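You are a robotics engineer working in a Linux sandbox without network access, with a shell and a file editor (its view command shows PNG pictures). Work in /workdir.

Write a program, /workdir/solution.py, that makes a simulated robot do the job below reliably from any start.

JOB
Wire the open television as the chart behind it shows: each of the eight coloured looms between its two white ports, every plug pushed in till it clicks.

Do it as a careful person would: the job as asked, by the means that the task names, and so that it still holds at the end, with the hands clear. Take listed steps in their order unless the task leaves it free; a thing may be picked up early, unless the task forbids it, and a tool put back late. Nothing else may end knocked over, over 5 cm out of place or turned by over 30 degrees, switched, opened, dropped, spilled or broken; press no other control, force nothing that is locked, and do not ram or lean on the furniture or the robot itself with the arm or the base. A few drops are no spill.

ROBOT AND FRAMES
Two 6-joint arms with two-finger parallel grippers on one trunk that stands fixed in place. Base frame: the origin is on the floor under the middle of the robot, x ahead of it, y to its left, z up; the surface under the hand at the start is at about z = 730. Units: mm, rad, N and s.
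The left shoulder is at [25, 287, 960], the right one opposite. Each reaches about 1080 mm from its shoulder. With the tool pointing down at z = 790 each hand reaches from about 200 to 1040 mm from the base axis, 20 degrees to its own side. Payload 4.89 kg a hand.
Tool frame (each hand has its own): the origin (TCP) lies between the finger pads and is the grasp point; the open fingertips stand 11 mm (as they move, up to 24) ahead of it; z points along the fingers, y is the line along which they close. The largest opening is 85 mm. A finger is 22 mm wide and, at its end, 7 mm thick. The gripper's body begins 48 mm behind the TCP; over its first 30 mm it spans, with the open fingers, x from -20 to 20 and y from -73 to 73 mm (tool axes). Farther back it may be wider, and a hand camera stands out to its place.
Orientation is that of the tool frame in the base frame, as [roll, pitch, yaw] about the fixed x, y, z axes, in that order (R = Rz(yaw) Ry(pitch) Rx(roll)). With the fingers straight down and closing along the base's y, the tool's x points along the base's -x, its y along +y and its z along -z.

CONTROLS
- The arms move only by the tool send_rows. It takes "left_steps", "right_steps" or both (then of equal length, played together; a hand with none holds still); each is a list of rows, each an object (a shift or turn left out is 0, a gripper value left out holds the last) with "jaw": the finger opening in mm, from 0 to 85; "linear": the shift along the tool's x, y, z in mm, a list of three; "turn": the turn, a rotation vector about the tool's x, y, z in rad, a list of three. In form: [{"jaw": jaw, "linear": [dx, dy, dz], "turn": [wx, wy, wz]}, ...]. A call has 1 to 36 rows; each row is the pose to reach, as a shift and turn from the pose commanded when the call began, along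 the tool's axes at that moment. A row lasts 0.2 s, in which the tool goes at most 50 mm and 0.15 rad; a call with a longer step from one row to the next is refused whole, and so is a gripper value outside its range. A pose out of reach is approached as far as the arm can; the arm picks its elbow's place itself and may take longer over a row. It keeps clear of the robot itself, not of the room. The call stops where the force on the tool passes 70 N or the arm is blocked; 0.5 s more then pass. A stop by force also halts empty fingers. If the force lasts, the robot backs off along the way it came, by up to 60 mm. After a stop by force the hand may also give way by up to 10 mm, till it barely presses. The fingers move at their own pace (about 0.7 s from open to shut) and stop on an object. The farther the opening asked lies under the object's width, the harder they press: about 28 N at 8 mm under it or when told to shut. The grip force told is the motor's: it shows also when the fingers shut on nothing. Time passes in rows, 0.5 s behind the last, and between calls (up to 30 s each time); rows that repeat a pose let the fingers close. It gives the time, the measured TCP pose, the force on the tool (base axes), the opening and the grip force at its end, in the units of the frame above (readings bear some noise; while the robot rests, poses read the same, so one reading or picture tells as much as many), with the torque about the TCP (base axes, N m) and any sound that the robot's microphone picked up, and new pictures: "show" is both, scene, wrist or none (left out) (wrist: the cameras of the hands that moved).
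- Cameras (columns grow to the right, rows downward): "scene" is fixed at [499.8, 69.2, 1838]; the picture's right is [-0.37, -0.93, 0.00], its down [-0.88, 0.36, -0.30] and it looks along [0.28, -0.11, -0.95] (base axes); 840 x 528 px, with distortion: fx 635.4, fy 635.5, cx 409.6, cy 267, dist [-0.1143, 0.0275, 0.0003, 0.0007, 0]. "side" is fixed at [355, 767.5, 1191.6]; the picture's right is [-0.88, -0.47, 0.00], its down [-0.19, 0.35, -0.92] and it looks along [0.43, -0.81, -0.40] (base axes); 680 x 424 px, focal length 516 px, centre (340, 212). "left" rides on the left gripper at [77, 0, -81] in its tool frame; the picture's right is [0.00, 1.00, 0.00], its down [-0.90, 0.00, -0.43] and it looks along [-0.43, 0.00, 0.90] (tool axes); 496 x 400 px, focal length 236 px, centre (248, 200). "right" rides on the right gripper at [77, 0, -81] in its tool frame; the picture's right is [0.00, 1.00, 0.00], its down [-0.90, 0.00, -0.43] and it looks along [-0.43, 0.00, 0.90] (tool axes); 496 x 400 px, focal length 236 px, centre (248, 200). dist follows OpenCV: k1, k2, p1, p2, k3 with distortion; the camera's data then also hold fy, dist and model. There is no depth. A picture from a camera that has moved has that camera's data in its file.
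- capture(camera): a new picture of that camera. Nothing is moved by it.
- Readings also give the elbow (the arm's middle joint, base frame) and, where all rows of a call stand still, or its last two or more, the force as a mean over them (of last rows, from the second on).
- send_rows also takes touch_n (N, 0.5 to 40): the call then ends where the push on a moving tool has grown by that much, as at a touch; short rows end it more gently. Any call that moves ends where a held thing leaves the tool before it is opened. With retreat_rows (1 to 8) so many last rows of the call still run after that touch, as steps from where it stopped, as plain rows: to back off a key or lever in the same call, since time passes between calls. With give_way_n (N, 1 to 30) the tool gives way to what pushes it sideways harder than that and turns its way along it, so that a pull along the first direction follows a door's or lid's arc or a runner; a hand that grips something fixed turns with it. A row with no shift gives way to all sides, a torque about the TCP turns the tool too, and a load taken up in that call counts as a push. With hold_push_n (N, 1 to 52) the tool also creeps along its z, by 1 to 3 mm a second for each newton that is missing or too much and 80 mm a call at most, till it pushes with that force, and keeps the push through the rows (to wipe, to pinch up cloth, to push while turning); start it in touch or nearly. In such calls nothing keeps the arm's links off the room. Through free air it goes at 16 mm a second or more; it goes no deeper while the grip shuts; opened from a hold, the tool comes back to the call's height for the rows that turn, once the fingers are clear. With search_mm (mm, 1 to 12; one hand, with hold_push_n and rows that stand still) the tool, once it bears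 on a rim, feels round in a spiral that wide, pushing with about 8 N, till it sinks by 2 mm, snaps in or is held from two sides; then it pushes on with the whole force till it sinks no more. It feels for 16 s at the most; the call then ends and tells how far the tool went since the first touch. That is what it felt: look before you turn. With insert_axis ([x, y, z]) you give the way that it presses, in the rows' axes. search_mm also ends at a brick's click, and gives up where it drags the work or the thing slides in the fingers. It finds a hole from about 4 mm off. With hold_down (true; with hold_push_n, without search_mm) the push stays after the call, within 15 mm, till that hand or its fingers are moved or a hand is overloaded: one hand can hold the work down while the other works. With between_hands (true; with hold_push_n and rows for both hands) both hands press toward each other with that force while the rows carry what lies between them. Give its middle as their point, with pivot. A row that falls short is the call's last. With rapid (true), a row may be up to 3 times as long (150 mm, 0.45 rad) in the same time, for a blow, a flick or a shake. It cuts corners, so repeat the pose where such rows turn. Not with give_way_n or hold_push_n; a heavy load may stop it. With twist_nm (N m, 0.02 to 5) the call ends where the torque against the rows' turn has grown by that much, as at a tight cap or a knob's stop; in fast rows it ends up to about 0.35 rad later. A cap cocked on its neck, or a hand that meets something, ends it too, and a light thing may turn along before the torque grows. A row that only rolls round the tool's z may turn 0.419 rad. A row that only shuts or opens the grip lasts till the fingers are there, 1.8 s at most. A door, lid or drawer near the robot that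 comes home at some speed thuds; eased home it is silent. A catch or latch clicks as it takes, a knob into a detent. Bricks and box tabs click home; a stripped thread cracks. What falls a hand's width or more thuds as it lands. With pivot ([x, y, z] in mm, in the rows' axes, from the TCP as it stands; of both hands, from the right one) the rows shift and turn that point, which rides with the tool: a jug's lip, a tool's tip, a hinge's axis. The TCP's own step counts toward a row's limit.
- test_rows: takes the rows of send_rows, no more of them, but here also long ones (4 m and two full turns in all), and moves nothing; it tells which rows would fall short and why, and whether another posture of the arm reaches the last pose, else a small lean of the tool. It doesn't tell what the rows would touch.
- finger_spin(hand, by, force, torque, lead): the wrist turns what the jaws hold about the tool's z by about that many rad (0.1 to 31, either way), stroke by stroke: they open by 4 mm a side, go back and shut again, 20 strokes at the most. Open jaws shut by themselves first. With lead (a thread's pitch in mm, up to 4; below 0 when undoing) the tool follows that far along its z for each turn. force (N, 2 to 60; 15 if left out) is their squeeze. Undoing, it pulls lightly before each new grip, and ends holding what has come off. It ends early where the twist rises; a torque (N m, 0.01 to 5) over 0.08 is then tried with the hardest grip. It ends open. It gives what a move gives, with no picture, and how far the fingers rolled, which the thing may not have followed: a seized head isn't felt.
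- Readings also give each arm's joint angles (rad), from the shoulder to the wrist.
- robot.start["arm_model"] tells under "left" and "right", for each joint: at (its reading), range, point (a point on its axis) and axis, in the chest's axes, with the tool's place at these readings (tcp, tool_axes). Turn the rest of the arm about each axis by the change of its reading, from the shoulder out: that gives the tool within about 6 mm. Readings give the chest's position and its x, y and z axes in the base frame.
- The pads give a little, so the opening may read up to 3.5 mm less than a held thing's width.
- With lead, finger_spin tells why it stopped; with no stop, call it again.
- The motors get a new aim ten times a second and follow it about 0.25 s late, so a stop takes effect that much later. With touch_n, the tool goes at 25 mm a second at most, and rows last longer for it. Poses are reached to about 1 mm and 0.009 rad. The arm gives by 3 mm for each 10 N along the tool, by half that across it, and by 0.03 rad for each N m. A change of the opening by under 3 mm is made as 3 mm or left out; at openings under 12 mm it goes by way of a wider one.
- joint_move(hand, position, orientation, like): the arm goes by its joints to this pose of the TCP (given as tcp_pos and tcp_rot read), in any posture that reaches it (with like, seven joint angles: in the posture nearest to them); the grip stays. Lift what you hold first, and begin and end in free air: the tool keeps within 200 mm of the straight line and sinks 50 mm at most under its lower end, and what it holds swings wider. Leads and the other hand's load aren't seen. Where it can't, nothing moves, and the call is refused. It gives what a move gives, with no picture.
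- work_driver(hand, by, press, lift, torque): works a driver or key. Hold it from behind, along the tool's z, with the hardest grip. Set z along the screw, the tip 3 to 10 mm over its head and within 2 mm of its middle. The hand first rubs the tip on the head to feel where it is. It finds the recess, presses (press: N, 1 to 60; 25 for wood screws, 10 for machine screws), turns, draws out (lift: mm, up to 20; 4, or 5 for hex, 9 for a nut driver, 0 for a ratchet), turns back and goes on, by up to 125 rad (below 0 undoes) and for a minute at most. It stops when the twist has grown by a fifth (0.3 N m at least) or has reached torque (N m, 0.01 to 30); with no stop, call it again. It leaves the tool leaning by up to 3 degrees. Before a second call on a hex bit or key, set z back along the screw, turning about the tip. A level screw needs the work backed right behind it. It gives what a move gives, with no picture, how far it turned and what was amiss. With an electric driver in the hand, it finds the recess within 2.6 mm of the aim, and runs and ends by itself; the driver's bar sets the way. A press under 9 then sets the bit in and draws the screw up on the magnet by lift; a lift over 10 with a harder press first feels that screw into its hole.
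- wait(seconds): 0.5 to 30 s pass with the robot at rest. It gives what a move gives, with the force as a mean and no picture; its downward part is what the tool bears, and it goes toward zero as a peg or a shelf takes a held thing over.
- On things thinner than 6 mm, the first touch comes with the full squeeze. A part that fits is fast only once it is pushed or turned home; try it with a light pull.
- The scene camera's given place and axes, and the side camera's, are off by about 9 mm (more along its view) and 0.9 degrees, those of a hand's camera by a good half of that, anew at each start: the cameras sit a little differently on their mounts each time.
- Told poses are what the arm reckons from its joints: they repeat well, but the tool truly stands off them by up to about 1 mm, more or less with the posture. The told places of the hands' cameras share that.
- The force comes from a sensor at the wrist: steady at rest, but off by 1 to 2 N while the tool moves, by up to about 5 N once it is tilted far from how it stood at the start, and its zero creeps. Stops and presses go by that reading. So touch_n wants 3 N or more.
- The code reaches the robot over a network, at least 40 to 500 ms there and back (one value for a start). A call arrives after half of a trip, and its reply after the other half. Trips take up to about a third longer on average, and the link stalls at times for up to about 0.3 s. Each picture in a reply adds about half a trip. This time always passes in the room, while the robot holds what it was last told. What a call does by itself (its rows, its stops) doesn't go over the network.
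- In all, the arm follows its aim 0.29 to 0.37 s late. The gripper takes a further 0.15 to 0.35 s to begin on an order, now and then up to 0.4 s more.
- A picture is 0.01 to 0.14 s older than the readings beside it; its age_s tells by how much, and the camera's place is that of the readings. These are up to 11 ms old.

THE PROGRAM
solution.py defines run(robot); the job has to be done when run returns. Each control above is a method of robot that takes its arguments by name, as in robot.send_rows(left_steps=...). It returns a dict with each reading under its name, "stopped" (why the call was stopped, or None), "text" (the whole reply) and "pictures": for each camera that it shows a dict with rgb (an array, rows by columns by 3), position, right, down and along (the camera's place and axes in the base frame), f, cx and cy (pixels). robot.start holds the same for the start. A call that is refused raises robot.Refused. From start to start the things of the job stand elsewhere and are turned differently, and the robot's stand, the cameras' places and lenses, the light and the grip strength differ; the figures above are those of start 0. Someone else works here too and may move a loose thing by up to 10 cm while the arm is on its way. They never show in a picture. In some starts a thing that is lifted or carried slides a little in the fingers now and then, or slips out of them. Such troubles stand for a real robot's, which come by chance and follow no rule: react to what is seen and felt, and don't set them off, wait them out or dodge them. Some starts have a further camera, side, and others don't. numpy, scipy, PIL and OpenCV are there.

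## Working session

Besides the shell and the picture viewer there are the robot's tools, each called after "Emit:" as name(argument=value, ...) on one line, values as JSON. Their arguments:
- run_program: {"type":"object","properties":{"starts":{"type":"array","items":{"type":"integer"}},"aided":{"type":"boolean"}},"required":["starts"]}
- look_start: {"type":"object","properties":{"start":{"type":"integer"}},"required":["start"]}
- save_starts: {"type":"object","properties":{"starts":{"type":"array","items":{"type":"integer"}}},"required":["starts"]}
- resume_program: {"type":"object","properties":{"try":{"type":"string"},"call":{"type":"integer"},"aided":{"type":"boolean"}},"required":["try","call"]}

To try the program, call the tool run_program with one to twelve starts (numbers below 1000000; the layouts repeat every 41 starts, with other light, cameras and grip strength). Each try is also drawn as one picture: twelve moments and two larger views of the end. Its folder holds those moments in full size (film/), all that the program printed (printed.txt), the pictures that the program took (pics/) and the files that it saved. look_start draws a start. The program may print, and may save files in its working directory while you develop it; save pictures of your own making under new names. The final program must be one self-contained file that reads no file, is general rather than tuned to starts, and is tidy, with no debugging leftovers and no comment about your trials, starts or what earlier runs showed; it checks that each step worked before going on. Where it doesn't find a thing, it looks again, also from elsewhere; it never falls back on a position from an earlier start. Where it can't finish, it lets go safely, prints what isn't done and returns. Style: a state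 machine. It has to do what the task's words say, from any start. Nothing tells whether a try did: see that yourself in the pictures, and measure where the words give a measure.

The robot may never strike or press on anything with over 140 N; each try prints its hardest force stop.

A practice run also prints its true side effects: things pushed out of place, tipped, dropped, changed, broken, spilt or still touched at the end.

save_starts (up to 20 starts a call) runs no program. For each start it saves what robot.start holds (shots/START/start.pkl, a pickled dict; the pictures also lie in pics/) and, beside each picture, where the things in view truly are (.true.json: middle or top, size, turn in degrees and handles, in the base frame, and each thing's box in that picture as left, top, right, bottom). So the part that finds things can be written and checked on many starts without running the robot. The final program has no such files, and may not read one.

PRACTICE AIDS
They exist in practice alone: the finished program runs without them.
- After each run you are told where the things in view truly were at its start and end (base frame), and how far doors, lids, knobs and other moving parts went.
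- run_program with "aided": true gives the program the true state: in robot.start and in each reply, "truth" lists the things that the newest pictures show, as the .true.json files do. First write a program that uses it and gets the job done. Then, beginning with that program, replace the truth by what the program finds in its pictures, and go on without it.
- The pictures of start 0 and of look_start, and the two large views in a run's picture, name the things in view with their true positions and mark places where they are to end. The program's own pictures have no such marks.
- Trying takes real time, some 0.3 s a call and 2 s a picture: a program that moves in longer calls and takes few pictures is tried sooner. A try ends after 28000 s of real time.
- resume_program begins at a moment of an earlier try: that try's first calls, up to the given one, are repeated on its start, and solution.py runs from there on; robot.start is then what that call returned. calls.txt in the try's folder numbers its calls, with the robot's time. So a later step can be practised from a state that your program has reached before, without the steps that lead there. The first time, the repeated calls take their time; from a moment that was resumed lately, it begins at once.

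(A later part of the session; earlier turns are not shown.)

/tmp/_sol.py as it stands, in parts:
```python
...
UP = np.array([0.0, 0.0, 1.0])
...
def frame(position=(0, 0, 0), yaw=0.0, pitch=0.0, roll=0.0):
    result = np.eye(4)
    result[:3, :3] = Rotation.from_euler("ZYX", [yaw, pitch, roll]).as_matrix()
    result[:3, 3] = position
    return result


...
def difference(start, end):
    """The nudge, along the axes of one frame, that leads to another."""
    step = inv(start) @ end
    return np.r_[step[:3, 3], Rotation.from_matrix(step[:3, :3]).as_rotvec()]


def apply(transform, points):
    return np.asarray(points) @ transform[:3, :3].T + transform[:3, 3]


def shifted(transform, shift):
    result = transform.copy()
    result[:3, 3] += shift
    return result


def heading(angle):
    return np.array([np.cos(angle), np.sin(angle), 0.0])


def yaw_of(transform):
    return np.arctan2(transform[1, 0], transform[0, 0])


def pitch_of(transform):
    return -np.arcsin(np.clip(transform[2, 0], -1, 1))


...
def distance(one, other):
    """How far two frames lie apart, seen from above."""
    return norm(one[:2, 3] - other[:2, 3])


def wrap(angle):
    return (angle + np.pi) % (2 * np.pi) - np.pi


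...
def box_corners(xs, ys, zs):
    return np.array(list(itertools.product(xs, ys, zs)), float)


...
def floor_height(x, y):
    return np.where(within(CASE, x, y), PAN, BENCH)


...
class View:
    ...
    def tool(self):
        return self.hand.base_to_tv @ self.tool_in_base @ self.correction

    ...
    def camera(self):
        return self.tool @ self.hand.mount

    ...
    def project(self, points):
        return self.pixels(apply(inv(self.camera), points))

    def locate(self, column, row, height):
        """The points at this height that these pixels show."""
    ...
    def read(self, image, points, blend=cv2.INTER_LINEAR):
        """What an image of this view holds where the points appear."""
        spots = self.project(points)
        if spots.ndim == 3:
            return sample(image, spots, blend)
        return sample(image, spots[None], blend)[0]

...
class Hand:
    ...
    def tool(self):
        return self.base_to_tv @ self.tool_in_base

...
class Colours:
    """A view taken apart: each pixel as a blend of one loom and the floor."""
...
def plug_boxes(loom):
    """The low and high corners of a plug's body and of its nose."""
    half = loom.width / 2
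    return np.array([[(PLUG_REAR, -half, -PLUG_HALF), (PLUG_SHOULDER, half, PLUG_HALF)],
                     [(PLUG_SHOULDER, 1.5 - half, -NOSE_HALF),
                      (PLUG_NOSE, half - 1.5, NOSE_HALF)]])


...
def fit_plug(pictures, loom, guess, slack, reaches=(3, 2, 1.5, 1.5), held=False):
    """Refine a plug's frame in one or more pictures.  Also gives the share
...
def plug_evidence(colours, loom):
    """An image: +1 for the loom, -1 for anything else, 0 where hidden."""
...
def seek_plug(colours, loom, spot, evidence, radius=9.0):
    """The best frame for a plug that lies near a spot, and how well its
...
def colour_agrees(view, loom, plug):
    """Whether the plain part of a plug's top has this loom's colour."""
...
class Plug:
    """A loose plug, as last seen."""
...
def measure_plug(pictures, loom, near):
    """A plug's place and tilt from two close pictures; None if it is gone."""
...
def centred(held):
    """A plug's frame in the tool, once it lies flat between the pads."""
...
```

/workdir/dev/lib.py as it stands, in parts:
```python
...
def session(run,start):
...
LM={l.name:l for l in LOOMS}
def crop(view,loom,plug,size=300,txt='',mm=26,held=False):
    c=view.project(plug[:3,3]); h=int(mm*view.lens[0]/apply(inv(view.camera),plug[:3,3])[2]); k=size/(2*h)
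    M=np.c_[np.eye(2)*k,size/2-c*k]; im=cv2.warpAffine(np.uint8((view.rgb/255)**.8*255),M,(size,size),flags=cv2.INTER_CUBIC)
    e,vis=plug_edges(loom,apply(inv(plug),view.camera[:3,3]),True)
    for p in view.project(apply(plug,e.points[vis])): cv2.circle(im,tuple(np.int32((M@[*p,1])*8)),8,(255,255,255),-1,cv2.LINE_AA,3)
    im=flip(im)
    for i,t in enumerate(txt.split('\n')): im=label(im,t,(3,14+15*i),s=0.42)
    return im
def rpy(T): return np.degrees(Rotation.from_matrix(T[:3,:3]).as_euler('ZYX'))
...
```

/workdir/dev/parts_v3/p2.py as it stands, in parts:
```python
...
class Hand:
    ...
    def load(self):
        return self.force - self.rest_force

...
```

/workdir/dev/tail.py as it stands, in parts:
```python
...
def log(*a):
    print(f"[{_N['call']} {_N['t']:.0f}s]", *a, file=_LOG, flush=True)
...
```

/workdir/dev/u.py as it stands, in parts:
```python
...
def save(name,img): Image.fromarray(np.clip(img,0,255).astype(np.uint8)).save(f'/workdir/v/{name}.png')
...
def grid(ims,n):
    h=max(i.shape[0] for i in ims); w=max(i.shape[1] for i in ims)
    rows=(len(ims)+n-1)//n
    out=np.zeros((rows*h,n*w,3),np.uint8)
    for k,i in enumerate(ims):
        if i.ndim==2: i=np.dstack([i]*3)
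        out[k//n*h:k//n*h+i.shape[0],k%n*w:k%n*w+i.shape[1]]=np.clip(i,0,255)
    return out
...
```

```bash
cd /workdir/dev; cat > heldev.py <<'EOF'
from lib import *
import zlib
from multiprocessing import Pool
S=pickle.load(open('heldset.pkl','rb'))
class C:
    def __init__(s,v,l): s.view=v; s.l=np.float32(l)/255
    def likeness(s,loom): return s.l
_ses={}
def case(i):
    c=S[i]; k=(c['run'],c['st'])
    if k not in _ses: _ses.clear(); _ses[k]=session(*k)
    H,view=_ses[k]; out=pickle.loads(zlib.decompress(open(f'/tmp/hc/{i}.pk','rb').read()))
    cols=[C(view(n),o['like']) for n,o in zip(c['views'],out)]
    return c,LM[c['loom']],cols,[o['truth'] for o in out]
def error(col,plug,truth):
    if not truth: return None
    h=col.view.hand; t=min(truth,key=lambda t:norm(apply(h.base_to_tv,t['centre'])-plug[:3,3]))
    T=frame(apply(h.base_to_tv,t['centre']),yaw_of(plug),np.radians(90-t['tilt']))
    if distance(T,plug)>15: return None
    d=apply(T,(12.5,0,0))-apply(plug,(12.5,0,0))
    return np.array([d@heading(yaw_of(plug)),d[2],np.degrees(pitch_of(T)-pitch_of(plug))])
def old(col,loom,held):
    view=col.view; expected=view.tool@held
    firm,fm=fit_plug([col],loom,expected,[0.5,0.4,0.4,0.01,0.015,0.015],(2,1.5,1.5),True)
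    slid,sm=fit_plug([col],loom,expected,[3,0.4,3,0.05,0.15,0.015],(6,4,3,2,1.5,1.5),True)
    plug=slid if sm>fm+0.2 else firm
    sight=(expected-view.camera)[:3,3]; sight/=norm(sight)
    depth=np.clip((plug-expected)[:3,3]@sight,-6,6)
    return inv(view.tool)@shifted(plug,-depth*sight),(round(fm,2),round(sm,2))
M=dict(old=old)
def one(a):
    i,name=a; c,loom,cols,truths=case(i); held=centred(inv(cols[0].view.tool)@c['piece']); R=[]
    for col,t in zip(cols[:2],truths):
        held,info=M[name](col,loom,held); R.append((error(col,col.view.tool@held,t),info,held))
    return i,R
def evaluate(name,ids=None,show=True):
    with Pool(2) as p: R=p.map(one,[(i,name) for i in (ids or range(len(S)))],chunksize=20)
    E=np.array([r[1][0] for i,r in R if len(r)>1 and r[1][0] is not None])
    print(name,len(E),'mean',E.mean(0).round(2),'sd',E.std(0).round(2),'gross',(np.abs(E)>(2.5,2,8)).sum(0),(np.abs(E)>(2.5,2,8)).any(1).sum())
    if show:
        for i,r in R:
            if len(r)>1 and r[1][0] is not None and (np.abs(r[1][0])>(2.5,2,8)).any(): c=S[i]; print(i,c['run'],c['st'],c['loom'],c['views'],c['res'],r[1][0].round(1),r[0][1],r[1][1])
    return dict(R)
if __name__=='__main__': pickle.dump(evaluate('old'),open('/tmp/old.pk','wb'))
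EOF
export OMP_NUM_THREADS=1; time python heldev.py
```

```text
old 460 mean [ 0.14 -0.08 -0.54] sd [0.62 0.64 1.81] gross [0 3 2] 5
460 20 48 orange [113, 114] [True] [ 2.4 -3.1  1.2] (np.float64(0.51), np.float64(0.58)) (np.float64(0.24), np.float64(0.73))
653 26 47 brown [62, 63, 64, 65] [False, False, False] [ 1.   0.1 22.1] (np.float64(0.32), np.float64(0.32)) (np.float64(0.21), np.float64(0.25))
743 26 59 red [98, 99] [True] [-1.3 -2.  -0.7] (np.float64(0.35), np.float64(0.83)) (np.float64(0.74), np.float64(0.78))
775 26 61 red [101, 102, 103] [False] [ -2.2   0.3 -15.2] (np.float64(0.3), np.float64(0.37)) (np.float64(0.15), np.float64(0.4))
810 26 66 blue [115, 116] [True] [-1.8 -2.6 -4. ] (np.float64(0.71), np.float64(0.71)) (np.float64(0.69), np.float64(0.86))
real	0m23.497s
user	0m43.532s
sys	0m1.965s
```

```bash
cd /workdir/dev; cat > insset.py <<'EOF'
from lib import *
import re,os,zlib
S=[]
def nums(s): return np.array(s.split(),float)
for run in (16,18,20,26):
  for d in sorted(glob.glob(f'/workdir/runs/{run:03d}_*')):
    st=int(d.split('start')[1]); state=''; vs=[]
    for l in open(d+'/log.txt'):
        m=re.match(r'\[(\d+) (\d+)s\] +(.*)',l)
        if not m: continue
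        b=m.group(3)
        if re.match(r'[A-Z_]+ \d',b): state=b.split()[0]; vs=[]
        if b.startswith('plan'):
            x=re.findall(r'\[(.*?)\]',b); loom=b.split()[1]; piece=frame(nums(x[0]),*np.radians(nums(x[1])))
        if b.startswith('view'): vs.append(int(b.split()[1]))
        if b.startswith('measured'): S.append(dict(run=run,st=st,loom=loom,piece=piece,views=vs,was=b))
pickle.dump(S,open('insset.pkl','wb')); print(len(S))
part=int(sys.argv[1]); os.makedirs('/tmp/ic',exist_ok=True); last=None
for i,c in enumerate(S):
    if i*2//len(S)!=part: continue
    if last!=(c['run'],c['st']): H,view=session(c['run'],c['st']); last=(c['run'],c['st'])
    out=[]
    for n in c['views']:
        v=view(n); col=Colours(v); p=pickle.load(open(glob.glob(f"/workdir/runs/{c['run']:03d}_start{c['st']}/v{n:03d}*")[0],'rb'))
        out.append(dict(like=np.uint8(col.likeness(LM[c['loom']])*255),floor=col.floor,truth=[t for t in p['truth'] if t['name']==c['loom']+' plug']))
    open(f'/tmp/ic/{i}.pk','wb').write(zlib.compress(pickle.dumps(out),1))
EOF
export OMP_NUM_THREADS=1; (python insset.py 0 & python insset.py 1; wait); ls /tmp/ic | wc -l
cat > insev.py <<'EOF'
from lib import *
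import zlib
from multiprocessing import Pool
S=pickle.load(open('insset.pkl','rb'))
class C:
    def __init__(s,v,o): s.view=v; s.l=np.float32(o['like'])/255; s.floor=o['floor']
    def likeness(s,loom): return s.l
_ses={}
def case(i):
    c=S[i]; k=(c['run'],c['st'])
    if k not in _ses: _ses.clear(); _ses[k]=session(*k)
    H,view=_ses[k]; out=pickle.loads(zlib.decompress(open(f'/tmp/ic/{i}.pk','rb').read()))
    return c,LM[c['loom']],[C(view(n),o) for n,o in zip(c['views'],out)],sum((o['truth'] for o in out),[])
def error(col,plug,truth):
    if not truth: return None
    h=col.view.hand; t=min(truth,key=lambda t:norm(apply(h.base_to_tv,t['centre'])-plug[:3,3]))
    yaw=np.radians(t['yaw']+90)+yaw_of(h.base_to_tv)
    T=frame(apply(h.base_to_tv,t['centre']),yaw,np.radians(90-t['tilt']))
    if distance(T,plug)>25: return None
    d=T[:3,3]-plug[:3,3]
    return np.array([d@heading(yaw),d[2],np.degrees(wrap(yaw-yaw_of(plug))),np.degrees(pitch_of(T)-pitch_of(plug))])
M=dict(old=measure_plug)
def one(a):
    i,name=a; c,loom,cols,truth=case(i); p=M[name](cols,loom,c['piece'])
    return i,(p and p.frame,p and round(float(p.score),2),p and error(cols[0],p.frame,truth))
LIM=(2.5,2,10,8)
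def desc(i,r): c=S[i]; return f"{i} {c['run']} {c['st']} {c['loom']} {c['views']} "+('None' if r[0] is None else f"{r[0][:3,3].round(1)}{rpy(r[0]).round()} {r[1]} {'' if r[2] is None else r[2].round(1)}")
def evaluate(name,ids=None,show=True):
    with Pool(2) as p: R=p.map(one,[(i,name) for i in (ids or range(len(S)))],chunksize=10)
    E=np.array([r[2] for i,r in R if r[2] is not None])
    print(name,len(E),'none',sum(r[0] is None for i,r in R),'mean',E.mean(0).round(2),'gross',(np.abs(E)>LIM).sum(0),(np.abs(E)>LIM).any(1).sum())
    if show:
        for i,r in R:
            if r[2] is not None and (np.abs(r[2])>LIM).any(): print(desc(i,r))
    return dict(R)
if __name__=='__main__': pickle.dump(evaluate('old'),open('/tmp/iold.pk','wb'))
EOF
```

```text
925
925
925
```

```bash
cd /workdir/dev; export OMP_NUM_THREADS=1; time python insev.py; python - <<'EOF'
from insev import *
R=pickle.load(open('/tmp/iold.pk','rb'))
sc=np.array([r[1] for r in R.values() if r[1]]); print(np.percentile(sc,[1,2,5,10,25,50]))
def low(loom,P):
    return min(apply(P,box_corners(*b.T))[:,2].min() for b in plug_boxes(loom))-floor_height(*P[:2,3])
lows={i:low(LM[S[i]['loom']],r[0]) for i,r in R.items() if r[1]}
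print(np.percentile(list(lows.values()),[1,2,5,10,25,50,75,90,95,99]))
for i,r in R.items():
    if r[1] is None or lows[i]<-1.7 or r[1]<1.25: print(desc(i,r),round(float(lows.get(i,0)),1))
EOF
```

```text
old 534 none 12 mean [ 0.13 -0.18 -1.   -0.14] gross [ 2  8 23  6] 32
55 16 18 blue [112, 113] [  20.9 -265.2  742.4][-78.  25. -32.] 1.57 [ 0.6 -0.4 13.5 -1.4]
213 18 27 red [78, 79] [-136.   263.9  737.2][178.   1.  -1.] 1.84 [-0.9 -2.2 -0.9 -1.5]
402 20 123 blue [168, 169] [ 218.  -338.8  737.2][-28.   1.   0.] 1.87 [ 2.1 -2.2  0.2 -1.4]
474 20 46 pink [115, 116] [-39.3 104.4 769.6][80.  6. 88.] 1.19 [  0.5  -0.6 -89.7  -6. ]
475 20 46 pink [118, 119] [-81.9 -75.7 769.1][-110.    1.   92.] 1.25 [  0.1  -1.1 122.1  -1.5]
476 20 46 pink [121, 122] [-41.3 105.  768.6][80.  4. 93.] 1.28 [  0.4   0.4 -88.9  -2.7]
477 20 46 pink [124, 125] [-81.6 -73.9 777.5][-112.   34.   85.] 0.92 [ -0.4  -9.5 120.5 -34.4]
478 20 46 pink [127, 128] [-33.1 119.5 764.8][70.  2. -0.] 1.71 [ -0.4   0.2 180.   -1.7]
479 20 46 pink [132, 133] [ 82.8 -13.  766.3][-29.  -4.   0.] 1.76 [  -1.1   -0.3 -179.7    1.1]
499 20 48 red [101, 102] [-34.6 118.3 763.9][89.  7.  1.] 1.68 [ 0.8  2.1 -0.3  9.2]
528 20 50 orange [158, 159] [  1.9   9.6 769.4][-178.   -6.   22.] 1.8 [   0.1    0.6 -177.9   -0.4]
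529 20 50 orange [169, 170] [  0.8  10.  769.2][-180.   -5.   24.] 1.82 [   0.2   -0.2 -177.    -0.5]
555 20 52 orange [182, 183] [101.8  32.3 766.2][35.  5. -2.] 1.43 [ 1.4 -0.2  0.2  9.7]
576 20 55 red [133, 134] [  2.3 -12.1 764.9][151.   8.  -0.] 1.61 [0.1 1.1 0.3 8.3]
579 20 55 blue [156, 157] [-13.6 -43.9 771.3][-126.    5.   37.] 1.72 [ -0.2  -0.3 175.3  -0.4]
613 20 56 orange [244, 245] [ 51.6  22.3 769.3][144.  14.  94.] 1.25 [  -1.     0.7 -109.     0.3]
614 20 56 orange [247, 248] [ 83.1  32.5 768.5][125.  11.  82.] 1.26 [ -1.2   1.5 -50.2  -0.9]
615 20 56 orange [250, 251] [ 63.6  28.8 768.4][140.  10.  82.] 1.25 [ -1.7   1.6 -48.6   0.5]
616 20 56 orange [253, 254] [ 97.6  31.8 769. ][115.   7.  71.] 1.23 [  0.3   1.  -23.2   1. ]
617 20 56 orange [256, 257] [ 63.6  34.5 769.1][125.  13.  85.] 1.19 [ -1.    0.9 -65.2   1.1]
618 20 56 orange [259, 260] [ 52.8  27.3 768.6][136.  15.  90.] 1.1 [ -1.1   1.4 -65.8  -0.9]
619 20 56 orange [262, 263] [ 12.8   0.7 770.7][166.  19.  64.] 1.36 [ -2.1   0.3 -35.6   1. ]
620 20 56 orange [265, 266] [ 59.   33.2 770.1][137.  18.  57.] 1.42 [  0.2   0.9 -26.3   0.4]
621 20 56 orange [268, 269] [ -6.2  -9.  767.9][163.   0.  62.] 1.5 [-1.7  2.1 -0.2 -0.4]
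632 20 56 blue [310, 311] [ -0.3 -51.8 765.1][-61.  -0.   5.] 1.19 [ 3.4  3.9  6.5 -0.7]
633 20 56 blue [313, 314] [ -1.7 -44.1 770.3][-23.  10.  88.] 1.02 [ -5.2   1.7   2.5 -10.3]
636 20 56 blue [322, 323] [ -56.2 -115.6  777.8][-46. -26. -56.] 1.49 [ -0.5   1.2 -35.2  -0.4]
637 20 56 blue [325, 326] [ -57.4 -116.9  776.9][-50. -24.  99.] 1.11 [ -1.3   2.1 -56.6   1.7]
638 20 56 blue [328, 329] [ -37.5 -150.2  774. ][-68.   5. -65.] 1.26 [ 0.2 -1.  11.3  1. ]
639 20 56 blue [331, 332] [ -47.2 -142.4  772.9][-75.   5. -76.] 1.05 [-0.1 -0.9 21.   0.6]
640 20 56 blue [334, 335] [ -51.6 -142.9  770.2][-71.  -0. -79.] 0.82 [ 0.1  1.8 35.3  7.4]
747 26 47 brown [60, 61] [-63.6  63.8 766. ][-68. -10.   0.] 1.4 [ 0.2  2.  -0.3 34.6]
[1.101 1.207 1.416 1.502 1.67  1.74 ]
[-1.878 -1.602 -1.193 -0.852 -0.444 -0.029  0.343  0.813  1.25   4.832]
91 16 21 blue [29, 30] [ -32.2 -270.6  736.7][171.   6.   5.] 1.01 [ 1.3 -1.7  1.2 -6.2] 0.2
111 16 25 purple [45, 46] None 0.0
114 16 25 purple [60, 61] [-12.1 -47.6 764.5][82. 14. -6.] 1.6  -2.3
137 16 31 yellow [82, 83] [ 57.2 -22.4 764. ][40. -2. -3.] 1.84  -1.7
249 18 30 blue [109, 110] None 0.0
286 18 36 purple [29, 30] [ 175.5 -341.4  734. ][-8. -1.  7.] 1.66  -2.0
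338 18 63 purple [41, 42] [  62.3 -359.2  734.1][-149.    3.   -8.] 1.73  -1.9
342 18 63 yellow [65, 66] [ 181.7 -440.3  734. ][16. -4.  7.] 1.67  -2.5
440 20 43 yellow [112, 113] [ -42.  -135.8  777.2][126. -12.  -6.] 0.89  9.0
441 20 43 yellow [115, 116] [ -45.8 -135.8  766.4][-87.  -1.   2.] 0.91  1.1
442 20 43 yellow [118, 119] [ -45.4 -135.6  770.2][167.  38.  82.] 1.24  -1.5
444 20 43 yellow [124, 125] [ -65.6 -129.2  769.5][165.  38. -77.] 1.43  -2.4
445 20 43 yellow [127, 128] [ -65.5 -131.1  769.8][170.  35. -74.] 1.41  -1.7
474 20 46 pink [115, 116] [-39.3 104.4 769.6][80.  6. 88.] 1.19 [  0.5  -0.6 -89.7  -6. ] 0.4
477 20 46 pink [124, 125] [-81.6 -73.9 777.5][-112.   34.   85.] 0.92 [ -0.4  -9.5 120.5 -34.4] 4.5
499 20 48 red [101, 102] [-34.6 118.3 763.9][89.  7.  1.] 1.68 [ 0.8  2.1 -0.3  9.2] -1.9
503 20 48 orange [126, 127] None 0.0
504 20 48 orange [164, 165] None 0.0
526 20 50 orange [142, 143] [ 129.8 -358.3  734.3][ 5. -2. -5.] 1.87 [-1.3  0.7  0.5  2.3] -1.9
551 20 52 orange [139, 140] None 0.0
552 20 52 orange [165, 166] None 0.0
583 20 56 green [47, 48] [ -51.3 -139.3  763.5][-101.   -1.    1.] 1.64  -1.8
586 20 56 purple [65, 66] [  69.6 -309.4  733.6][8. 2. 9.] 1.72  -2.5
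606 20 56 yellow [149, 150] [ 45.1 -32.4 766.2][ 1.  0. 45.] 1.52  -1.8
607 20 56 yellow [152, 153] [ 42.8 -32.  766.3][ 1. -2. 43.] 1.62  -2.0
616 20 56 orange [253, 254] [ 97.6  31.8 769. ][115.   7.  71.] 1.23 [  0.3   1.  -23.2   1. ] -1.2
617 20 56 orange [256, 257] [ 63.6  34.5 769.1][125.  13.  85.] 1.19 [ -1.    0.9 -65.2   1.1] -0.8
618 20 56 orange [259, 260] [ 52.8  27.3 768.6][136.  15.  90.] 1.1 [ -1.1   1.4 -65.8  -0.9] -1.4
621 20 56 orange [268, 269] [ -6.2  -9.  767.9][163.   0.  62.] 1.5 [-1.7  2.1 -0.2 -0.4] -1.9
632 20 56 blue [310, 311] [ -0.3 -51.8 765.1][-61.  -0.   5.] 1.19 [ 3.4  3.9  6.5 -0.7] -0.8
633 20 56 blue [313, 314] [ -1.7 -44.1 770.3][-23.  10.  88.] 1.02 [ -5.2   1.7   2.5 -10.3] -1.7
637 20 56 blue [325, 326] [ -57.4 -116.9  776.9][-50. -24.  99.] 1.11 [ -1.3   2.1 -56.6   1.7] 1.3
639 20 56 blue [331, 332] [ -47.2 -142.4  772.9][-75.   5. -76.] 1.05 [-0.1 -0.9 21.   0.6] 0.6
640 20 56 blue [334, 335] [ -51.6 -142.9  770.2][-71.  -0. -79.] 0.82 [ 0.1  1.8 35.3  7.4] -1.6
728 26 45 purple [44, 45] [   8.2 -318.   735.1][-157.    4.   -1.] 1.09  -0.4
733 26 45 yellow [74, 75] None 0.0
790 26 51 yellow [106, 107] None 0.0
791 26 51 yellow [109, 110] [ -25.5 -156.5  772.1][-50.  31.   8.] 1.07  2.8
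792 26 51 yellow [114, 115] [ -55.5 -165.   767.1][51. 19. 89.] 1.2  -1.6
793 26 51 yellow [117, 118] None 0.0
794 26 51 yellow [122, 123] [ -45.9 -169.7  766.1][ 22.  -2. -13.] 1.17  -0.5
799 26 51 yellow [135, 136] None 0.0
800 26 51 yellow [138, 139] None 0.0
801 26 51 yellow [141, 142] [ -45.5 -149.9  783. ][ 28. -29.  91.] 1.14  11.4
802 26 51 yellow [143, 144] [ -52.7 -154.   763.6][-158.   -1.    2.] 1.19  -1.8
803 26 51 yellow [146, 147] None 0.0
894 26 62 purple [48, 49] [-52.  -22.2 766.4][89. 10. -3.] 1.18  0.1
real	5m18.528s
user	10m22.060s
sys	0m3.277s
```

```bash
cd /workdir/dev; export OMP_NUM_THREADS=1; cat > t1.py <<'EOF'
from insev import *
ims=[]
for i in (747,894,728,91,789):
    c,loom,cols,truth=case(i)
    found = [seek_plug(colours, loom, c['piece'][:3, 3], plug_evidence(colours, loom), 14) for colours in cols]
    eyes = [colours.view.camera[:3, 3] for colours in cols]
    rays = [(plug[:3, 3] - eye) / norm(plug[:3, 3] - eye) for (plug, _), eye in zip(found, eyes)]
    across = [np.eye(3) - np.outer(ray, ray) for ray in rays]
    middle = np.linalg.solve(sum(across), sum(a @ eye for a, eye in zip(across, eyes)))
    best, score = max(found, key=lambda entry: entry[1])
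    print(i,c['st'],middle.round(1),[(round(np.degrees(yaw_of(f))),round(s,2)) for f,s in found])
    F=[]
    for dz in (0,3):
      for tilts in itertools.product((-0.3, 0, 0.3), (-0.6,-0.4, -0.2, 0, 0.2,0.4, 0.6),(0, -0.45, 0.45)):
        F.append((*fit_plug(cols,loom,frame(middle+dz*UP, yaw_of(best) + tilts[0], *tilts[1:]),[3, 3, 1.5, 0.15, 0.1, 0.15]),dz,tilts))
    F.sort(key=lambda f:-f[1])
    for P,m,dz,t in F[:4]: print('  ',P[:3,3].round(1),rpy(P).round(),round(m,2),dz,t)
    p=measure_plug(cols,loom,c['piece'])
    for P in (p.frame,F[0][0]):
        for col in cols: ims.append(crop(col.view,loom,P,300,f'{i} {rpy(P).round()}',22))
save('vs',grid(ims,4))
EOF
python t1.py
```

```text
747 47 [-64.   63.6 763.5] [(-70, 0.9), (-70, 0.62)]
   [-63.6  63.8 767.7] [-68.  23.   0.] 0.93 3 (0, 0.2, 0)
   [-63.6  63.8 767.7] [-68.  23.   0.] 0.92 3 (0, 0.4, 0)
   [-63.6  63.8 767.7] [-68.  23.  -1.] 0.91 3 (0, 0.4, -0.45)
   [-63.6  63.8 767.7] [-68.  23.  -0.] 0.9 3 (0.3, 0.4, 0)
894 62 [-52.3 -19.6 760.9] [(100, 0.48), (90, 0.8)]
   [-52.7 -19.9 762.4] [ 87. -36.  14.] 0.43 0 (-0.3, -0.6, 0.45)
   [-52.7 -20.2 762.4] [ 89. -35.  10.] 0.41 3 (0, -0.6, 0)
   [-52.4 -20.7 762. ] [ 89. -26.   3.] 0.41 0 (0, -0.6, 0)
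   [-52.6 -19.9 762.5] [ 86. -36.  17.] 0.39 3 (-0.3, -0.6, 0.45)
728 45 [   7.7 -318.4  736.2] [(-160, 0.48), (-160, 0.41)]
   [   8.1 -318.2  734.7] [-156.    1.   -6.] 0.65 0 (0.3, 0.2, 0)
   [   8.1 -318.1  734.4] [-156.   -0.   -6.] 0.64 0 (0.3, 0, 0)
   [   8.2 -318.   735.1] [-157.    4.   -1.] 0.61 0 (0, 0.2, 0)
   [   7.2 -318.5  736.5] [-156.  -12.   -5.] 0.61 0 (0.3, -0.2, 0)
91 21 [ -32.9 -269.5  737.6] [(170, 0.58), (170, 0.47)]
   [ -32.2 -270.6  736.7] [171.   6.   5.] 0.44 0 (0, 0.2, 0)
   [ -32.9 -269.4  736.7] [176.  -2.  -9.] 0.43 0 (0.3, 0, -0.45)
   [ -33.  -270.2  736.8] [171.  -3.   4.] 0.42 0 (0, 0, 0)
   [ -32.4 -270.4  737.3] [171.   5.  -8.] 0.41 0 (0, 0.2, -0.45)
789 51 [ 61.8 -23.9 770. ] [(20, 0.78), (40, 0.65)]
   [ 60.9 -24.3 770. ] [27. 18.  6.] 0.7 0 (0, 0.2, 0)
   [ 61.  -24.3 770.1] [27. 17.  6.] 0.7 3 (0, 0.2, 0)
   [ 60.9 -24.3 770. ] [27. 18.  6.] 0.67 0 (0.3, 0.2, 0)
   [ 61.1 -24.2 770.2] [28. 17.  5.] 0.65 3 (0.3, 0.2, 0)
```

View /workdir/v/vs.png

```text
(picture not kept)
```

```bash
cd /workdir/dev; export OMP_NUM_THREADS=1; cat > t2.py <<'EOF'
import insev
from insev import *
def new(pictures, loom, near):
    found = [(*seek_plug(colours, loom, near[:3, 3], plug_evidence(colours, loom), 14), colours.view)
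             for colours in pictures]
    if min(score for _, score, _ in found) < 0.3:
        return None
    flat, score, view = max(found, key=lambda entry: entry[1])
    pixel = view.project(flat[:3, 3])

    def fit(rise, yaw=0.0, pitch=0.0, roll=0.0, doubt=0.0):
        guess = frame(view.locate(*pixel, flat[2, 3] + rise), yaw_of(flat) + yaw, pitch, roll)
        plug, met = fit_plug(pictures, loom, guess, [3, 3, 1.5, 0.15, 0.1, 0.15])
        return plug, met - doubt

    fits = [fit(0)] + [fit(rise, 0, pitch) for rise in (2, 5, 8.5) for pitch in (0, -0.2, 0.2)]
    if max(met for _, met in fits) < 0.75:
        fits += [fit(*start, doubt=0.1) for start in itertools.product(
            (3, 8, 13), (-0.3, 0, 0.3), (-0.6, -0.2, 0.2, 0.6), (0, -0.5, 0.5, -1.1, 1.1, np.pi / 2))]
    plug, met = max(fits, key=lambda entry: entry[1])
    if met < 0.3 or not colour_agrees(pictures[-1].view, loom, plug):
        return None
    return Plug(loom, plug, score + met)
M['new']=new
if __name__=='__main__':
    O=pickle.load(open('/tmp/iold.pk','rb'))
    ids=[i for i,r in O.items() if r[1] is None or r[1]<1.55 or i%12==0]
    print(len(ids)); N=evaluate('new',ids,False); pickle.dump(N,open('/tmp/inew.pk','wb'))
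    for i in ids:
        a,b=O[i],N[i]
        if (a[0] is None)!=(b[0] is None) or a[0] is not None and (norm(difference(a[0],b[0])[:3])>2 or norm(difference(a[0],b[0])[3:])>0.17 or abs(a[1]-b[1])>0.1): print(desc(i,a),' => ',desc(i,b).split(']',1)[1])
EOF
time timeout 570 python t2.py
```

```text
190
new 81 none 6 mean [ 0.28 -0.06 -8.74 -1.38] gross [ 3  4 20  3] 22
91 16 21 blue [29, 30] [ -32.2 -270.6  736.7][171.   6.   5.] 1.01 [ 1.3 -1.7  1.2 -6.2]  =>   [ -32.4 -268.4  734.6][173.  -3.  -3.] 1.01 [ 0.7  0.4 -0.9  3. ]
143 16 35 green [29, 30] [-105.2  237.1  735.3][180.  -1.   9.] 1.44   =>   [-104.9  237.5  736.2][-180.    3.   -8.] 1.44 
373 20 123 green [34, 35] [-37.6   4.2 767.2][17.  0. 94.] 1.5   =>   [-37.8   4.2 766.8][ 17.   0. -85.] 1.49 
385 20 123 green [73, 74] [ 95.5  12.4 766.4][-6. -0. 79.] 1.38   =>   [ 94.2  12.4 768.8][-5. -1. 79.] 1.38 
417 20 42 yellow [95, 96] [-82.4 -99.9 772.6][-156.    9.    1.] 1.38   =>   [ -83.2 -100.   768.9][-155.   19.    4.] 1.54 
440 20 43 yellow [112, 113] [ -42.  -135.8  777.2][126. -12.  -6.] 0.89   =>   [ -46.9 -133.4  769.4][124.   7. -13.] 0.91 
441 20 43 yellow [115, 116] [ -45.8 -135.8  766.4][-87.  -1.   2.] 0.91   =>   [ -37.8 -141.7  778.3][-88.   7.  26.] 0.93 
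442 20 43 yellow [118, 119] [ -45.4 -135.6  770.2][167.  38.  82.] 1.24   =>   [ -44.7 -135.6  768. ][170.   4.  90.] 1.3 
444 20 43 yellow [124, 125] [ -65.6 -129.2  769.5][165.  38. -77.] 1.43   =>   [ -66.2 -128.5  768.8][161.  21.  88.] 1.4 
469 20 46 yellow [87, 88] [ -81.5 -172.6  786.6][-146.  -11.   88.] 1.4   =>   [ -80.1 -171.6  782.9][-149.   46.   87.] 1.27 
474 20 46 pink [115, 116] [-39.3 104.4 769.6][80.  6. 88.] 1.19 [  0.5  -0.6 -89.7  -6. ]  =>   [-39.5 104.5 771.6][80.  9. 91.] 1.17 [  0.7  -2.6 -90.3  -9.2]
476 20 46 pink [121, 122] [-41.3 105.  768.6][80.  4. 93.] 1.28 [  0.4   0.4 -88.9  -2.7]  =>   [-41.3 105.  768.6][ 80.   4. -87.] 1.29 [  0.5   0.4 -89.   -3. ]
477 20 46 pink [124, 125] [-81.6 -73.9 777.5][-112.   34.   85.] 0.92 [ -0.4  -9.5 120.5 -34.4]  =>   [-82.  -75.  768.1][-110.    5.   90.] 0.96 [  0.2  -0.1 117.6  -5.2]
552 20 52 orange [165, 166] None  =>   [ 73.6 -54.9 773.2][60. 18.  1.] 0.83 [  13.9   -0.2 -150.1  -16.5]
555 20 52 orange [182, 183] [101.8  32.3 766.2][35.  5. -2.] 1.43 [ 1.4 -0.2  0.2  9.7]  =>   [102.3  32.6 767.6][34. 15. -1.] 1.72 [ 0.8 -1.6  0.3  0.2]
576 20 55 red [133, 134] [  2.3 -12.1 764.9][151.   8.  -0.] 1.61 [0.1 1.1 0.3 8.3]  =>   [  2.5 -12.1 767.1][151.  16.  -0.] 1.84 [ 0.3 -1.1  0.3 -0.4]
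613 20 56 orange [244, 245] [ 51.6  22.3 769.3][144.  14.  94.] 1.25 [  -1.     0.7 -109.     0.3]  =>   [ 51.7  22.1 769.6][145.  14. -84.] 1.23 [  -0.9    0.4 -109.5    0.5]
614 20 56 orange [247, 248] [ 83.1  32.5 768.5][125.  11.  82.] 1.26 [ -1.2   1.5 -50.2  -0.9]  =>   [ 82.5  31.8 768.9][126.  11.  91.] 1.05 [ -0.3   1.1 -51.3  -1.2]
615 20 56 orange [250, 251] [ 63.6  28.8 768.4][140.  10.  82.] 1.25 [ -1.7   1.6 -48.6   0.5]  =>   [ 63.8  28.1 769.5][142.  18.  84.] 0.94 [ -1.1   0.5 -51.4  -7.6]
632 20 56 blue [310, 311] [ -0.3 -51.8 765.1][-61.  -0.   5.] 1.19 [ 3.4  3.9  6.5 -0.7]  =>   [ -0.  -52.1 768.1][-57.   4. -24.] 1.23 [ 3.   0.9  2.1 -4.8]
633 20 56 blue [313, 314] [ -1.7 -44.1 770.3][-23.  10.  88.] 1.02 [ -5.2   1.7   2.5 -10.3]  =>   [ -5.2 -42.3 775.1][-36.  44.  74.] 1.09 [ -1.3  -3.1  15.6 -44.3]
639 20 56 blue [331, 332] [ -47.2 -142.4  772.9][-75.   5. -76.] 1.05 [-0.1 -0.9 21.   0.6]  =>   [ -47.2 -142.2  771.5][-75.   5. -75.] 1.18 [ 0.   0.5 21.5  0.6]
640 20 56 blue [334, 335] [ -51.6 -142.9  770.2][-71.  -0. -79.] 0.82 [ 0.1  1.8 35.3  7.4]  =>   [ -54.1 -142.8  771.2][-72.  11.  86.] 0.92 [ 2.1  0.8 36.  -3.7]
646 20 64 green [53, 54] [-73.5 130.9 767. ][160.   1. -89.] 1.38   =>   [-73.2 131.2 767. ][160.   3.  84.] 1.4 
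648 20 64 green [64, 65] [ -67.3 -184.7  768.4][-112.    2.   99.] 1.36   =>   [ -67.1 -184.8  768.6][-112.    1.  -77.] 1.28 
671 20 70 purple [41, 42] [ 116.4 -317.   735.1][4. 1. 6.] 1.54   =>   [ 116.5 -317.4  735.1][ 3.  0. -8.] 1.61 
747 26 47 brown [60, 61] [-63.6  63.8 766. ][-68. -10.   0.] 1.4 [ 0.2  2.  -0.3 34.6]  =>   [-63.6  63.8 767.7][-68.  23.   0.] 1.83 [ 0.2  0.3 -0.   1.7]
790 26 51 yellow [106, 107] None  =>   [ -24.8 -157.4  773.1][-38.  46.   1.] 1.2 
791 26 51 yellow [109, 110] [ -25.5 -156.5  772.1][-50.  31.   8.] 1.07   =>   [ -24.6 -157.   772.9][-49.  44.  -9.] 1.14 
792 26 51 yellow [114, 115] [ -55.5 -165.   767.1][51. 19. 89.] 1.2   =>   [ -55.4 -165.   770.2][51. 18. 90.] 1.24 
793 26 51 yellow [117, 118] None  =>   [ -63.3 -173.7  777.7][-148.   29.   87.] 1.12 
794 26 51 yellow [122, 123] [ -45.9 -169.7  766.1][ 22.  -2. -13.] 1.17   =>   [ -45.7 -170.5  768.4][25.  1. 44.] 1.54 
799 26 51 yellow [135, 136] None  =>   [ -49.9 -138.1  774.4][ 45. -20.  58.] 1.38 
800 26 51 yellow [138, 139] None  =>   [ -42.9 -148.9  776.7][ 29. -34. -81.] 1.47 
801 26 51 yellow [141, 142] [ -45.5 -149.9  783. ][ 28. -29.  91.] 1.14   =>   [ -43.  -148.8  777.5][ 30. -35.  95.] 1.47 
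803 26 51 yellow [146, 147] None  =>   [ -37.9 -135.5  776.4][ 46. -36.  86.] 1.35 
894 26 62 purple [48, 49] [-52.  -22.2 766.4][89. 10. -3.] 1.18   =>   [-51.4 -26.3 773.8][ 95. -12.  18.] 1.47 
real	5m5.223s
user	9m48.561s
sys	0m0.764s
```

```bash
cd /workdir/dev; export OMP_NUM_THREADS=1; cat > t3.py <<'EOF'
import insev
from insev import *
def new(pictures, loom, near):
    found = [(*seek_plug(colours, loom, near[:3, 3], plug_evidence(colours, loom), 14), colours.view)
             for colours in pictures]
    if min(score for _, score, _ in found) < 0.3:
        return None
    flat, score, view = max(found, key=lambda entry: entry[1])
    pixel = view.project(flat[:3, 3])

    def fit(guess):
        return fit_plug(pictures, loom, guess, [3, 3, 1.5, 0.15, 0.1, 0.15])

    def best_of(*choices):
        """Fit from each rise, yaw, pitch and roll; then again from the best."""
        fits = [fit(frame(view.locate(*pixel, flat[2, 3] + rise), yaw_of(flat) + yaw, pitch, roll))
                for rise, yaw, pitch, roll in itertools.product(*choices)]
        fits.sort(key=lambda entry: -entry[1])
        fits += [fit(plug) for plug, _ in fits[:len(fits) // 20]]
        return max(fits, key=lambda entry: entry[1])

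    plug, met = best_of((0, 2.5, 5, 8.5), (0,), (0, -0.2, 0.2), (0,))
    if met < 0.75:
        tipped, tipped_met = best_of((3, 8, 13), (-0.3, 0, 0.3), (-0.6, -0.2, 0.2, 0.6),
                                     (0, -0.5, 0.5, -1.1, 1.1, np.pi / 2))
        if tipped_met - 0.1 > met:
            plug, met = tipped, tipped_met - 0.1
    if met < 0.3 or not colour_agrees(pictures[-1].view, loom, plug):
        return None
    return Plug(loom, plug, score + met)
M['new']=new
if __name__=='__main__':
    O=pickle.load(open('/tmp/iold.pk','rb')); N0=pickle.load(open('/tmp/inew.pk','rb'))
    ids=list(N0)
    print(len(ids)); N=evaluate('new',ids,False); pickle.dump(N,open('/tmp/inew2.pk','wb'))
    for i in ids:
        a,b=N0[i],N[i]
        if (a[0] is None)!=(b[0] is None) or a[0] is not None and (norm(difference(a[0],b[0])[:3])>2 or abs(a[1]-b[1])>0.08): print(desc(i,a),' => ',desc(i,b).split(']',1)[1],'old',O[i][1])
    good=[i for i in ids if O[i][2] is not None and N[i][2] is not None and O[i][1]>1.45 and abs(O[i][2][2])<10]
    for X in (O,N0,N): E=np.array([X[i][2] for i in good]); print(len(E),E.mean(0).round(2),E.std(0).round(2))
EOF
time timeout 570 python t3.py
```

```text
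190
new 81 none 6 mean [ 0.29 -0.03 -8.73 -1.26] gross [ 2  3 20  3] 22
300 18 36 blue [116, 117] [-29.3 106.1 766.1][120.   6.  -1.] 1.77 [-0.6 -1.1 -0.4 -6. ]  =>   [-29.4 106.1 765.3][120.   1.   0.] 1.85 [-0.6 -0.3 -0.  -1.5] old 1.79
441 20 43 yellow [115, 116] [ -37.8 -141.7  778.3][-88.   7.  26.] 0.93   =>   [ -45.1 -137.   767.9][-88. -14.  -1.] 0.96  old 0.91
615 20 56 orange [250, 251] [ 63.8  28.1 769.5][142.  18.  84.] 0.94 [ -1.1   0.5 -51.4  -7.6]  =>   [ 63.5  28.8 768.1][140.  10.  82.] 1.25 [ -1.7   1.9 -48.6   0.1] old 1.25
633 20 56 blue [313, 314] [ -5.2 -42.3 775.1][-36.  44.  74.] 1.09 [ -1.3  -3.1  15.6 -44.3]  =>   [ -5.8 -42.  777.1][-34.  49.  78.] 1.17 [ -0.6  -5.1  13.9 -48.7] old 1.02
802 26 51 yellow [143, 144] [ -52.5 -153.9  764. ][-157.    1.    1.] 1.17   =>   [ -50.7 -153.4  774. ][-153.   16.   86.] 1.22  old 1.19
53 [ 0.16 -0.11 -0.08 -0.28] [0.59 0.59 0.56 1.73]
53 [ 0.18 -0.26 -0.06 -0.53] [0.58 0.67 0.55 1.6 ]
53 [ 0.18 -0.22 -0.09 -0.56] [0.58 0.65 0.56 1.3 ]
real	4m56.167s
user	9m33.893s
sys	0m0.596s
```

```bash
cd /workdir/dev; export OMP_NUM_THREADS=1; cat > t4.py <<'EOF'
import heldev
from heldev import *
def make(shifts,pitches,margin,slack=[3,0.4,3,0.05,0.15,0.015],keep=0):
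  def f(col,loom,held):
    view=col.view; expected=view.tool@held
    firm,fm=fit_plug([col],loom,expected,[0.5,0.4,0.4,0.01,0.015,0.015],(2,1.5,1.5),True)
    fits=[]
    for x,p in itertools.product(shifts,pitches):
        P,m=fit_plug([col],loom,expected@frame((x,0,0),pitch=p),slack,(4,3,2,1.5,1.5),True)
        d=difference(expected,P); fits.append((P,m-0.2*abs(d[4])))
    slid,sm=max(fits,key=lambda e:e[1])
    plug=slid if sm>fm+margin else firm
    sight=(expected-view.camera)[:3,3]; sight/=norm(sight)
    depth=np.clip((plug-expected)[:3,3]@sight,-6,6)*(1-keep)
    return inv(view.tool)@shifted(plug,-depth*sight),(round(float(fm),2),round(float(sm),2))
  return f
M['a']=make((-4,0,4),(0,),0.2)
M['b']=make((-4,0,4),(0,-0.3,0.3),0.2)
M['c']=make((-4,0,4),(0,-0.3,0.3),0.2,keep=0.5)
if __name__=='__main__':
    O=pickle.load(open('/tmp/old.pk','rb'))
    for k in 'abc':
        N=evaluate(k)
        for i in N:
            if len(N[i])>1:
                d=difference(O[i][1][2],N[i][1][2])
                if N[i][1][0] is None and (norm(d[:3])>1.5 or norm(d[3:])>0.1): c=S[i]; print('   ',i,c['run'],c['st'],c['loom'],c['views'],c['res'],(d*(1,1,1,57,57,57)).round(1),N[i][0][1],N[i][1][1])
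EOF
time timeout 570 python t4.py
```

```text
a 460 mean [ 0.14 -0.09 -0.52] sd [0.62 0.66 1.68] gross [0 3 1] 4
460 20 48 orange [113, 114] [True] [ 2.4 -3.1  1.2] (0.51, 0.58) (0.24, 0.72)
653 26 47 brown [62, 63, 64, 65] [False, False, False] [ 1.   0.1 22.1] (0.32, 0.32) (0.21, 0.28)
775 26 61 red [101, 102, 103] [False] [-2.1 -2.9 -2.4] (0.3, 0.7) (0.55, 0.69)
810 26 66 blue [115, 116] [True] [-1.8 -2.6 -4. ] (0.71, 0.71) (0.69, 0.85)
    187 18 26 purple [50, 51] [True] [-0.7 -0.3 -0.8 -0.7 -9.1 -0.3] (0.4, 0.45) (0.27, 0.27)
    784 26 62 purple [50, 51, 52, 53] [False, False, False] [ 1.6  0.1  0.8 -0.9 14.7  0.6] (0.65, 0.83) (0.25, 0.41)
b 460 mean [ 0.14 -0.09 -0.56] sd [0.62 0.65 1.88] gross [0 5 2] 7
458 20 48 red [103, 104] [True] [ -0.8  -0.9 -20.2] (0.6, 0.71) (0.15, 0.49)
460 20 48 orange [113, 114] [True] [ 2.4 -3.1  1.2] (0.51, 0.59) (0.24, 0.72)
653 26 47 brown [62, 63, 64, 65] [False, False, False] [ 1.   0.1 22.1] (0.32, 0.4) (0.21, 0.33)
689 26 51 blue [62, 63] [True] [ 2.1 -2.   0.4] (0.31, 0.7) (0.69, 0.77)
743 26 59 red [98, 99] [True] [-1.4 -2.1 -0.4] (0.35, 0.86) (0.76, 0.77)
775 26 61 red [101, 102, 103] [False] [-2.1 -2.9 -2.4] (0.3, 0.7) (0.55, 0.69)
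810 26 66 blue [115, 116] [True] [-1.8 -2.6 -4. ] (0.71, 0.73) (0.69, 0.85)
    322 18 57 purple [79, 80] [False] [  2.6   0.1  -1.2   1.8 -16.7   0.7] (0.47, 0.5) (0.46, 0.71)
    784 26 62 purple [50, 51, 52, 53] [False, False, False] [ 1.6  0.1  0.8 -0.9 14.7  0.6] (0.65, 0.84) (0.25, 0.44)
c 460 mean [ 0.11  0.1  -0.55] sd [0.62 0.59 1.89] gross [1 0 2] 2
458 20 48 red [103, 104] [True] [ -2.7  -0.2 -20.2] (0.6, 0.71) (0.16, 0.5)
653 26 47 brown [62, 63, 64, 65] [False, False, False] [ 0.9  0.1 22.2] (0.32, 0.4) (0.22, 0.33)
    322 18 57 purple [79, 80] [False] [  2.7   0.1  -1.    2.1 -16.5   0.9] (0.47, 0.5) (0.45, 0.7)
    338 18 63 yellow [74, 75] [True] [ 1.8 -0.1  1.3 -1.2 -5.6  0. ] (0.64, 0.79) (0.38, 0.78)
    784 26 62 purple [50, 51, 52, 53] [False, False, False] [ 1.5  0.1  1.  -0.9 14.7  0.6] (0.65, 0.84) (0.24, 0.42)
real	3m37.030s
user	7m0.205s
sys	0m4.795s
```

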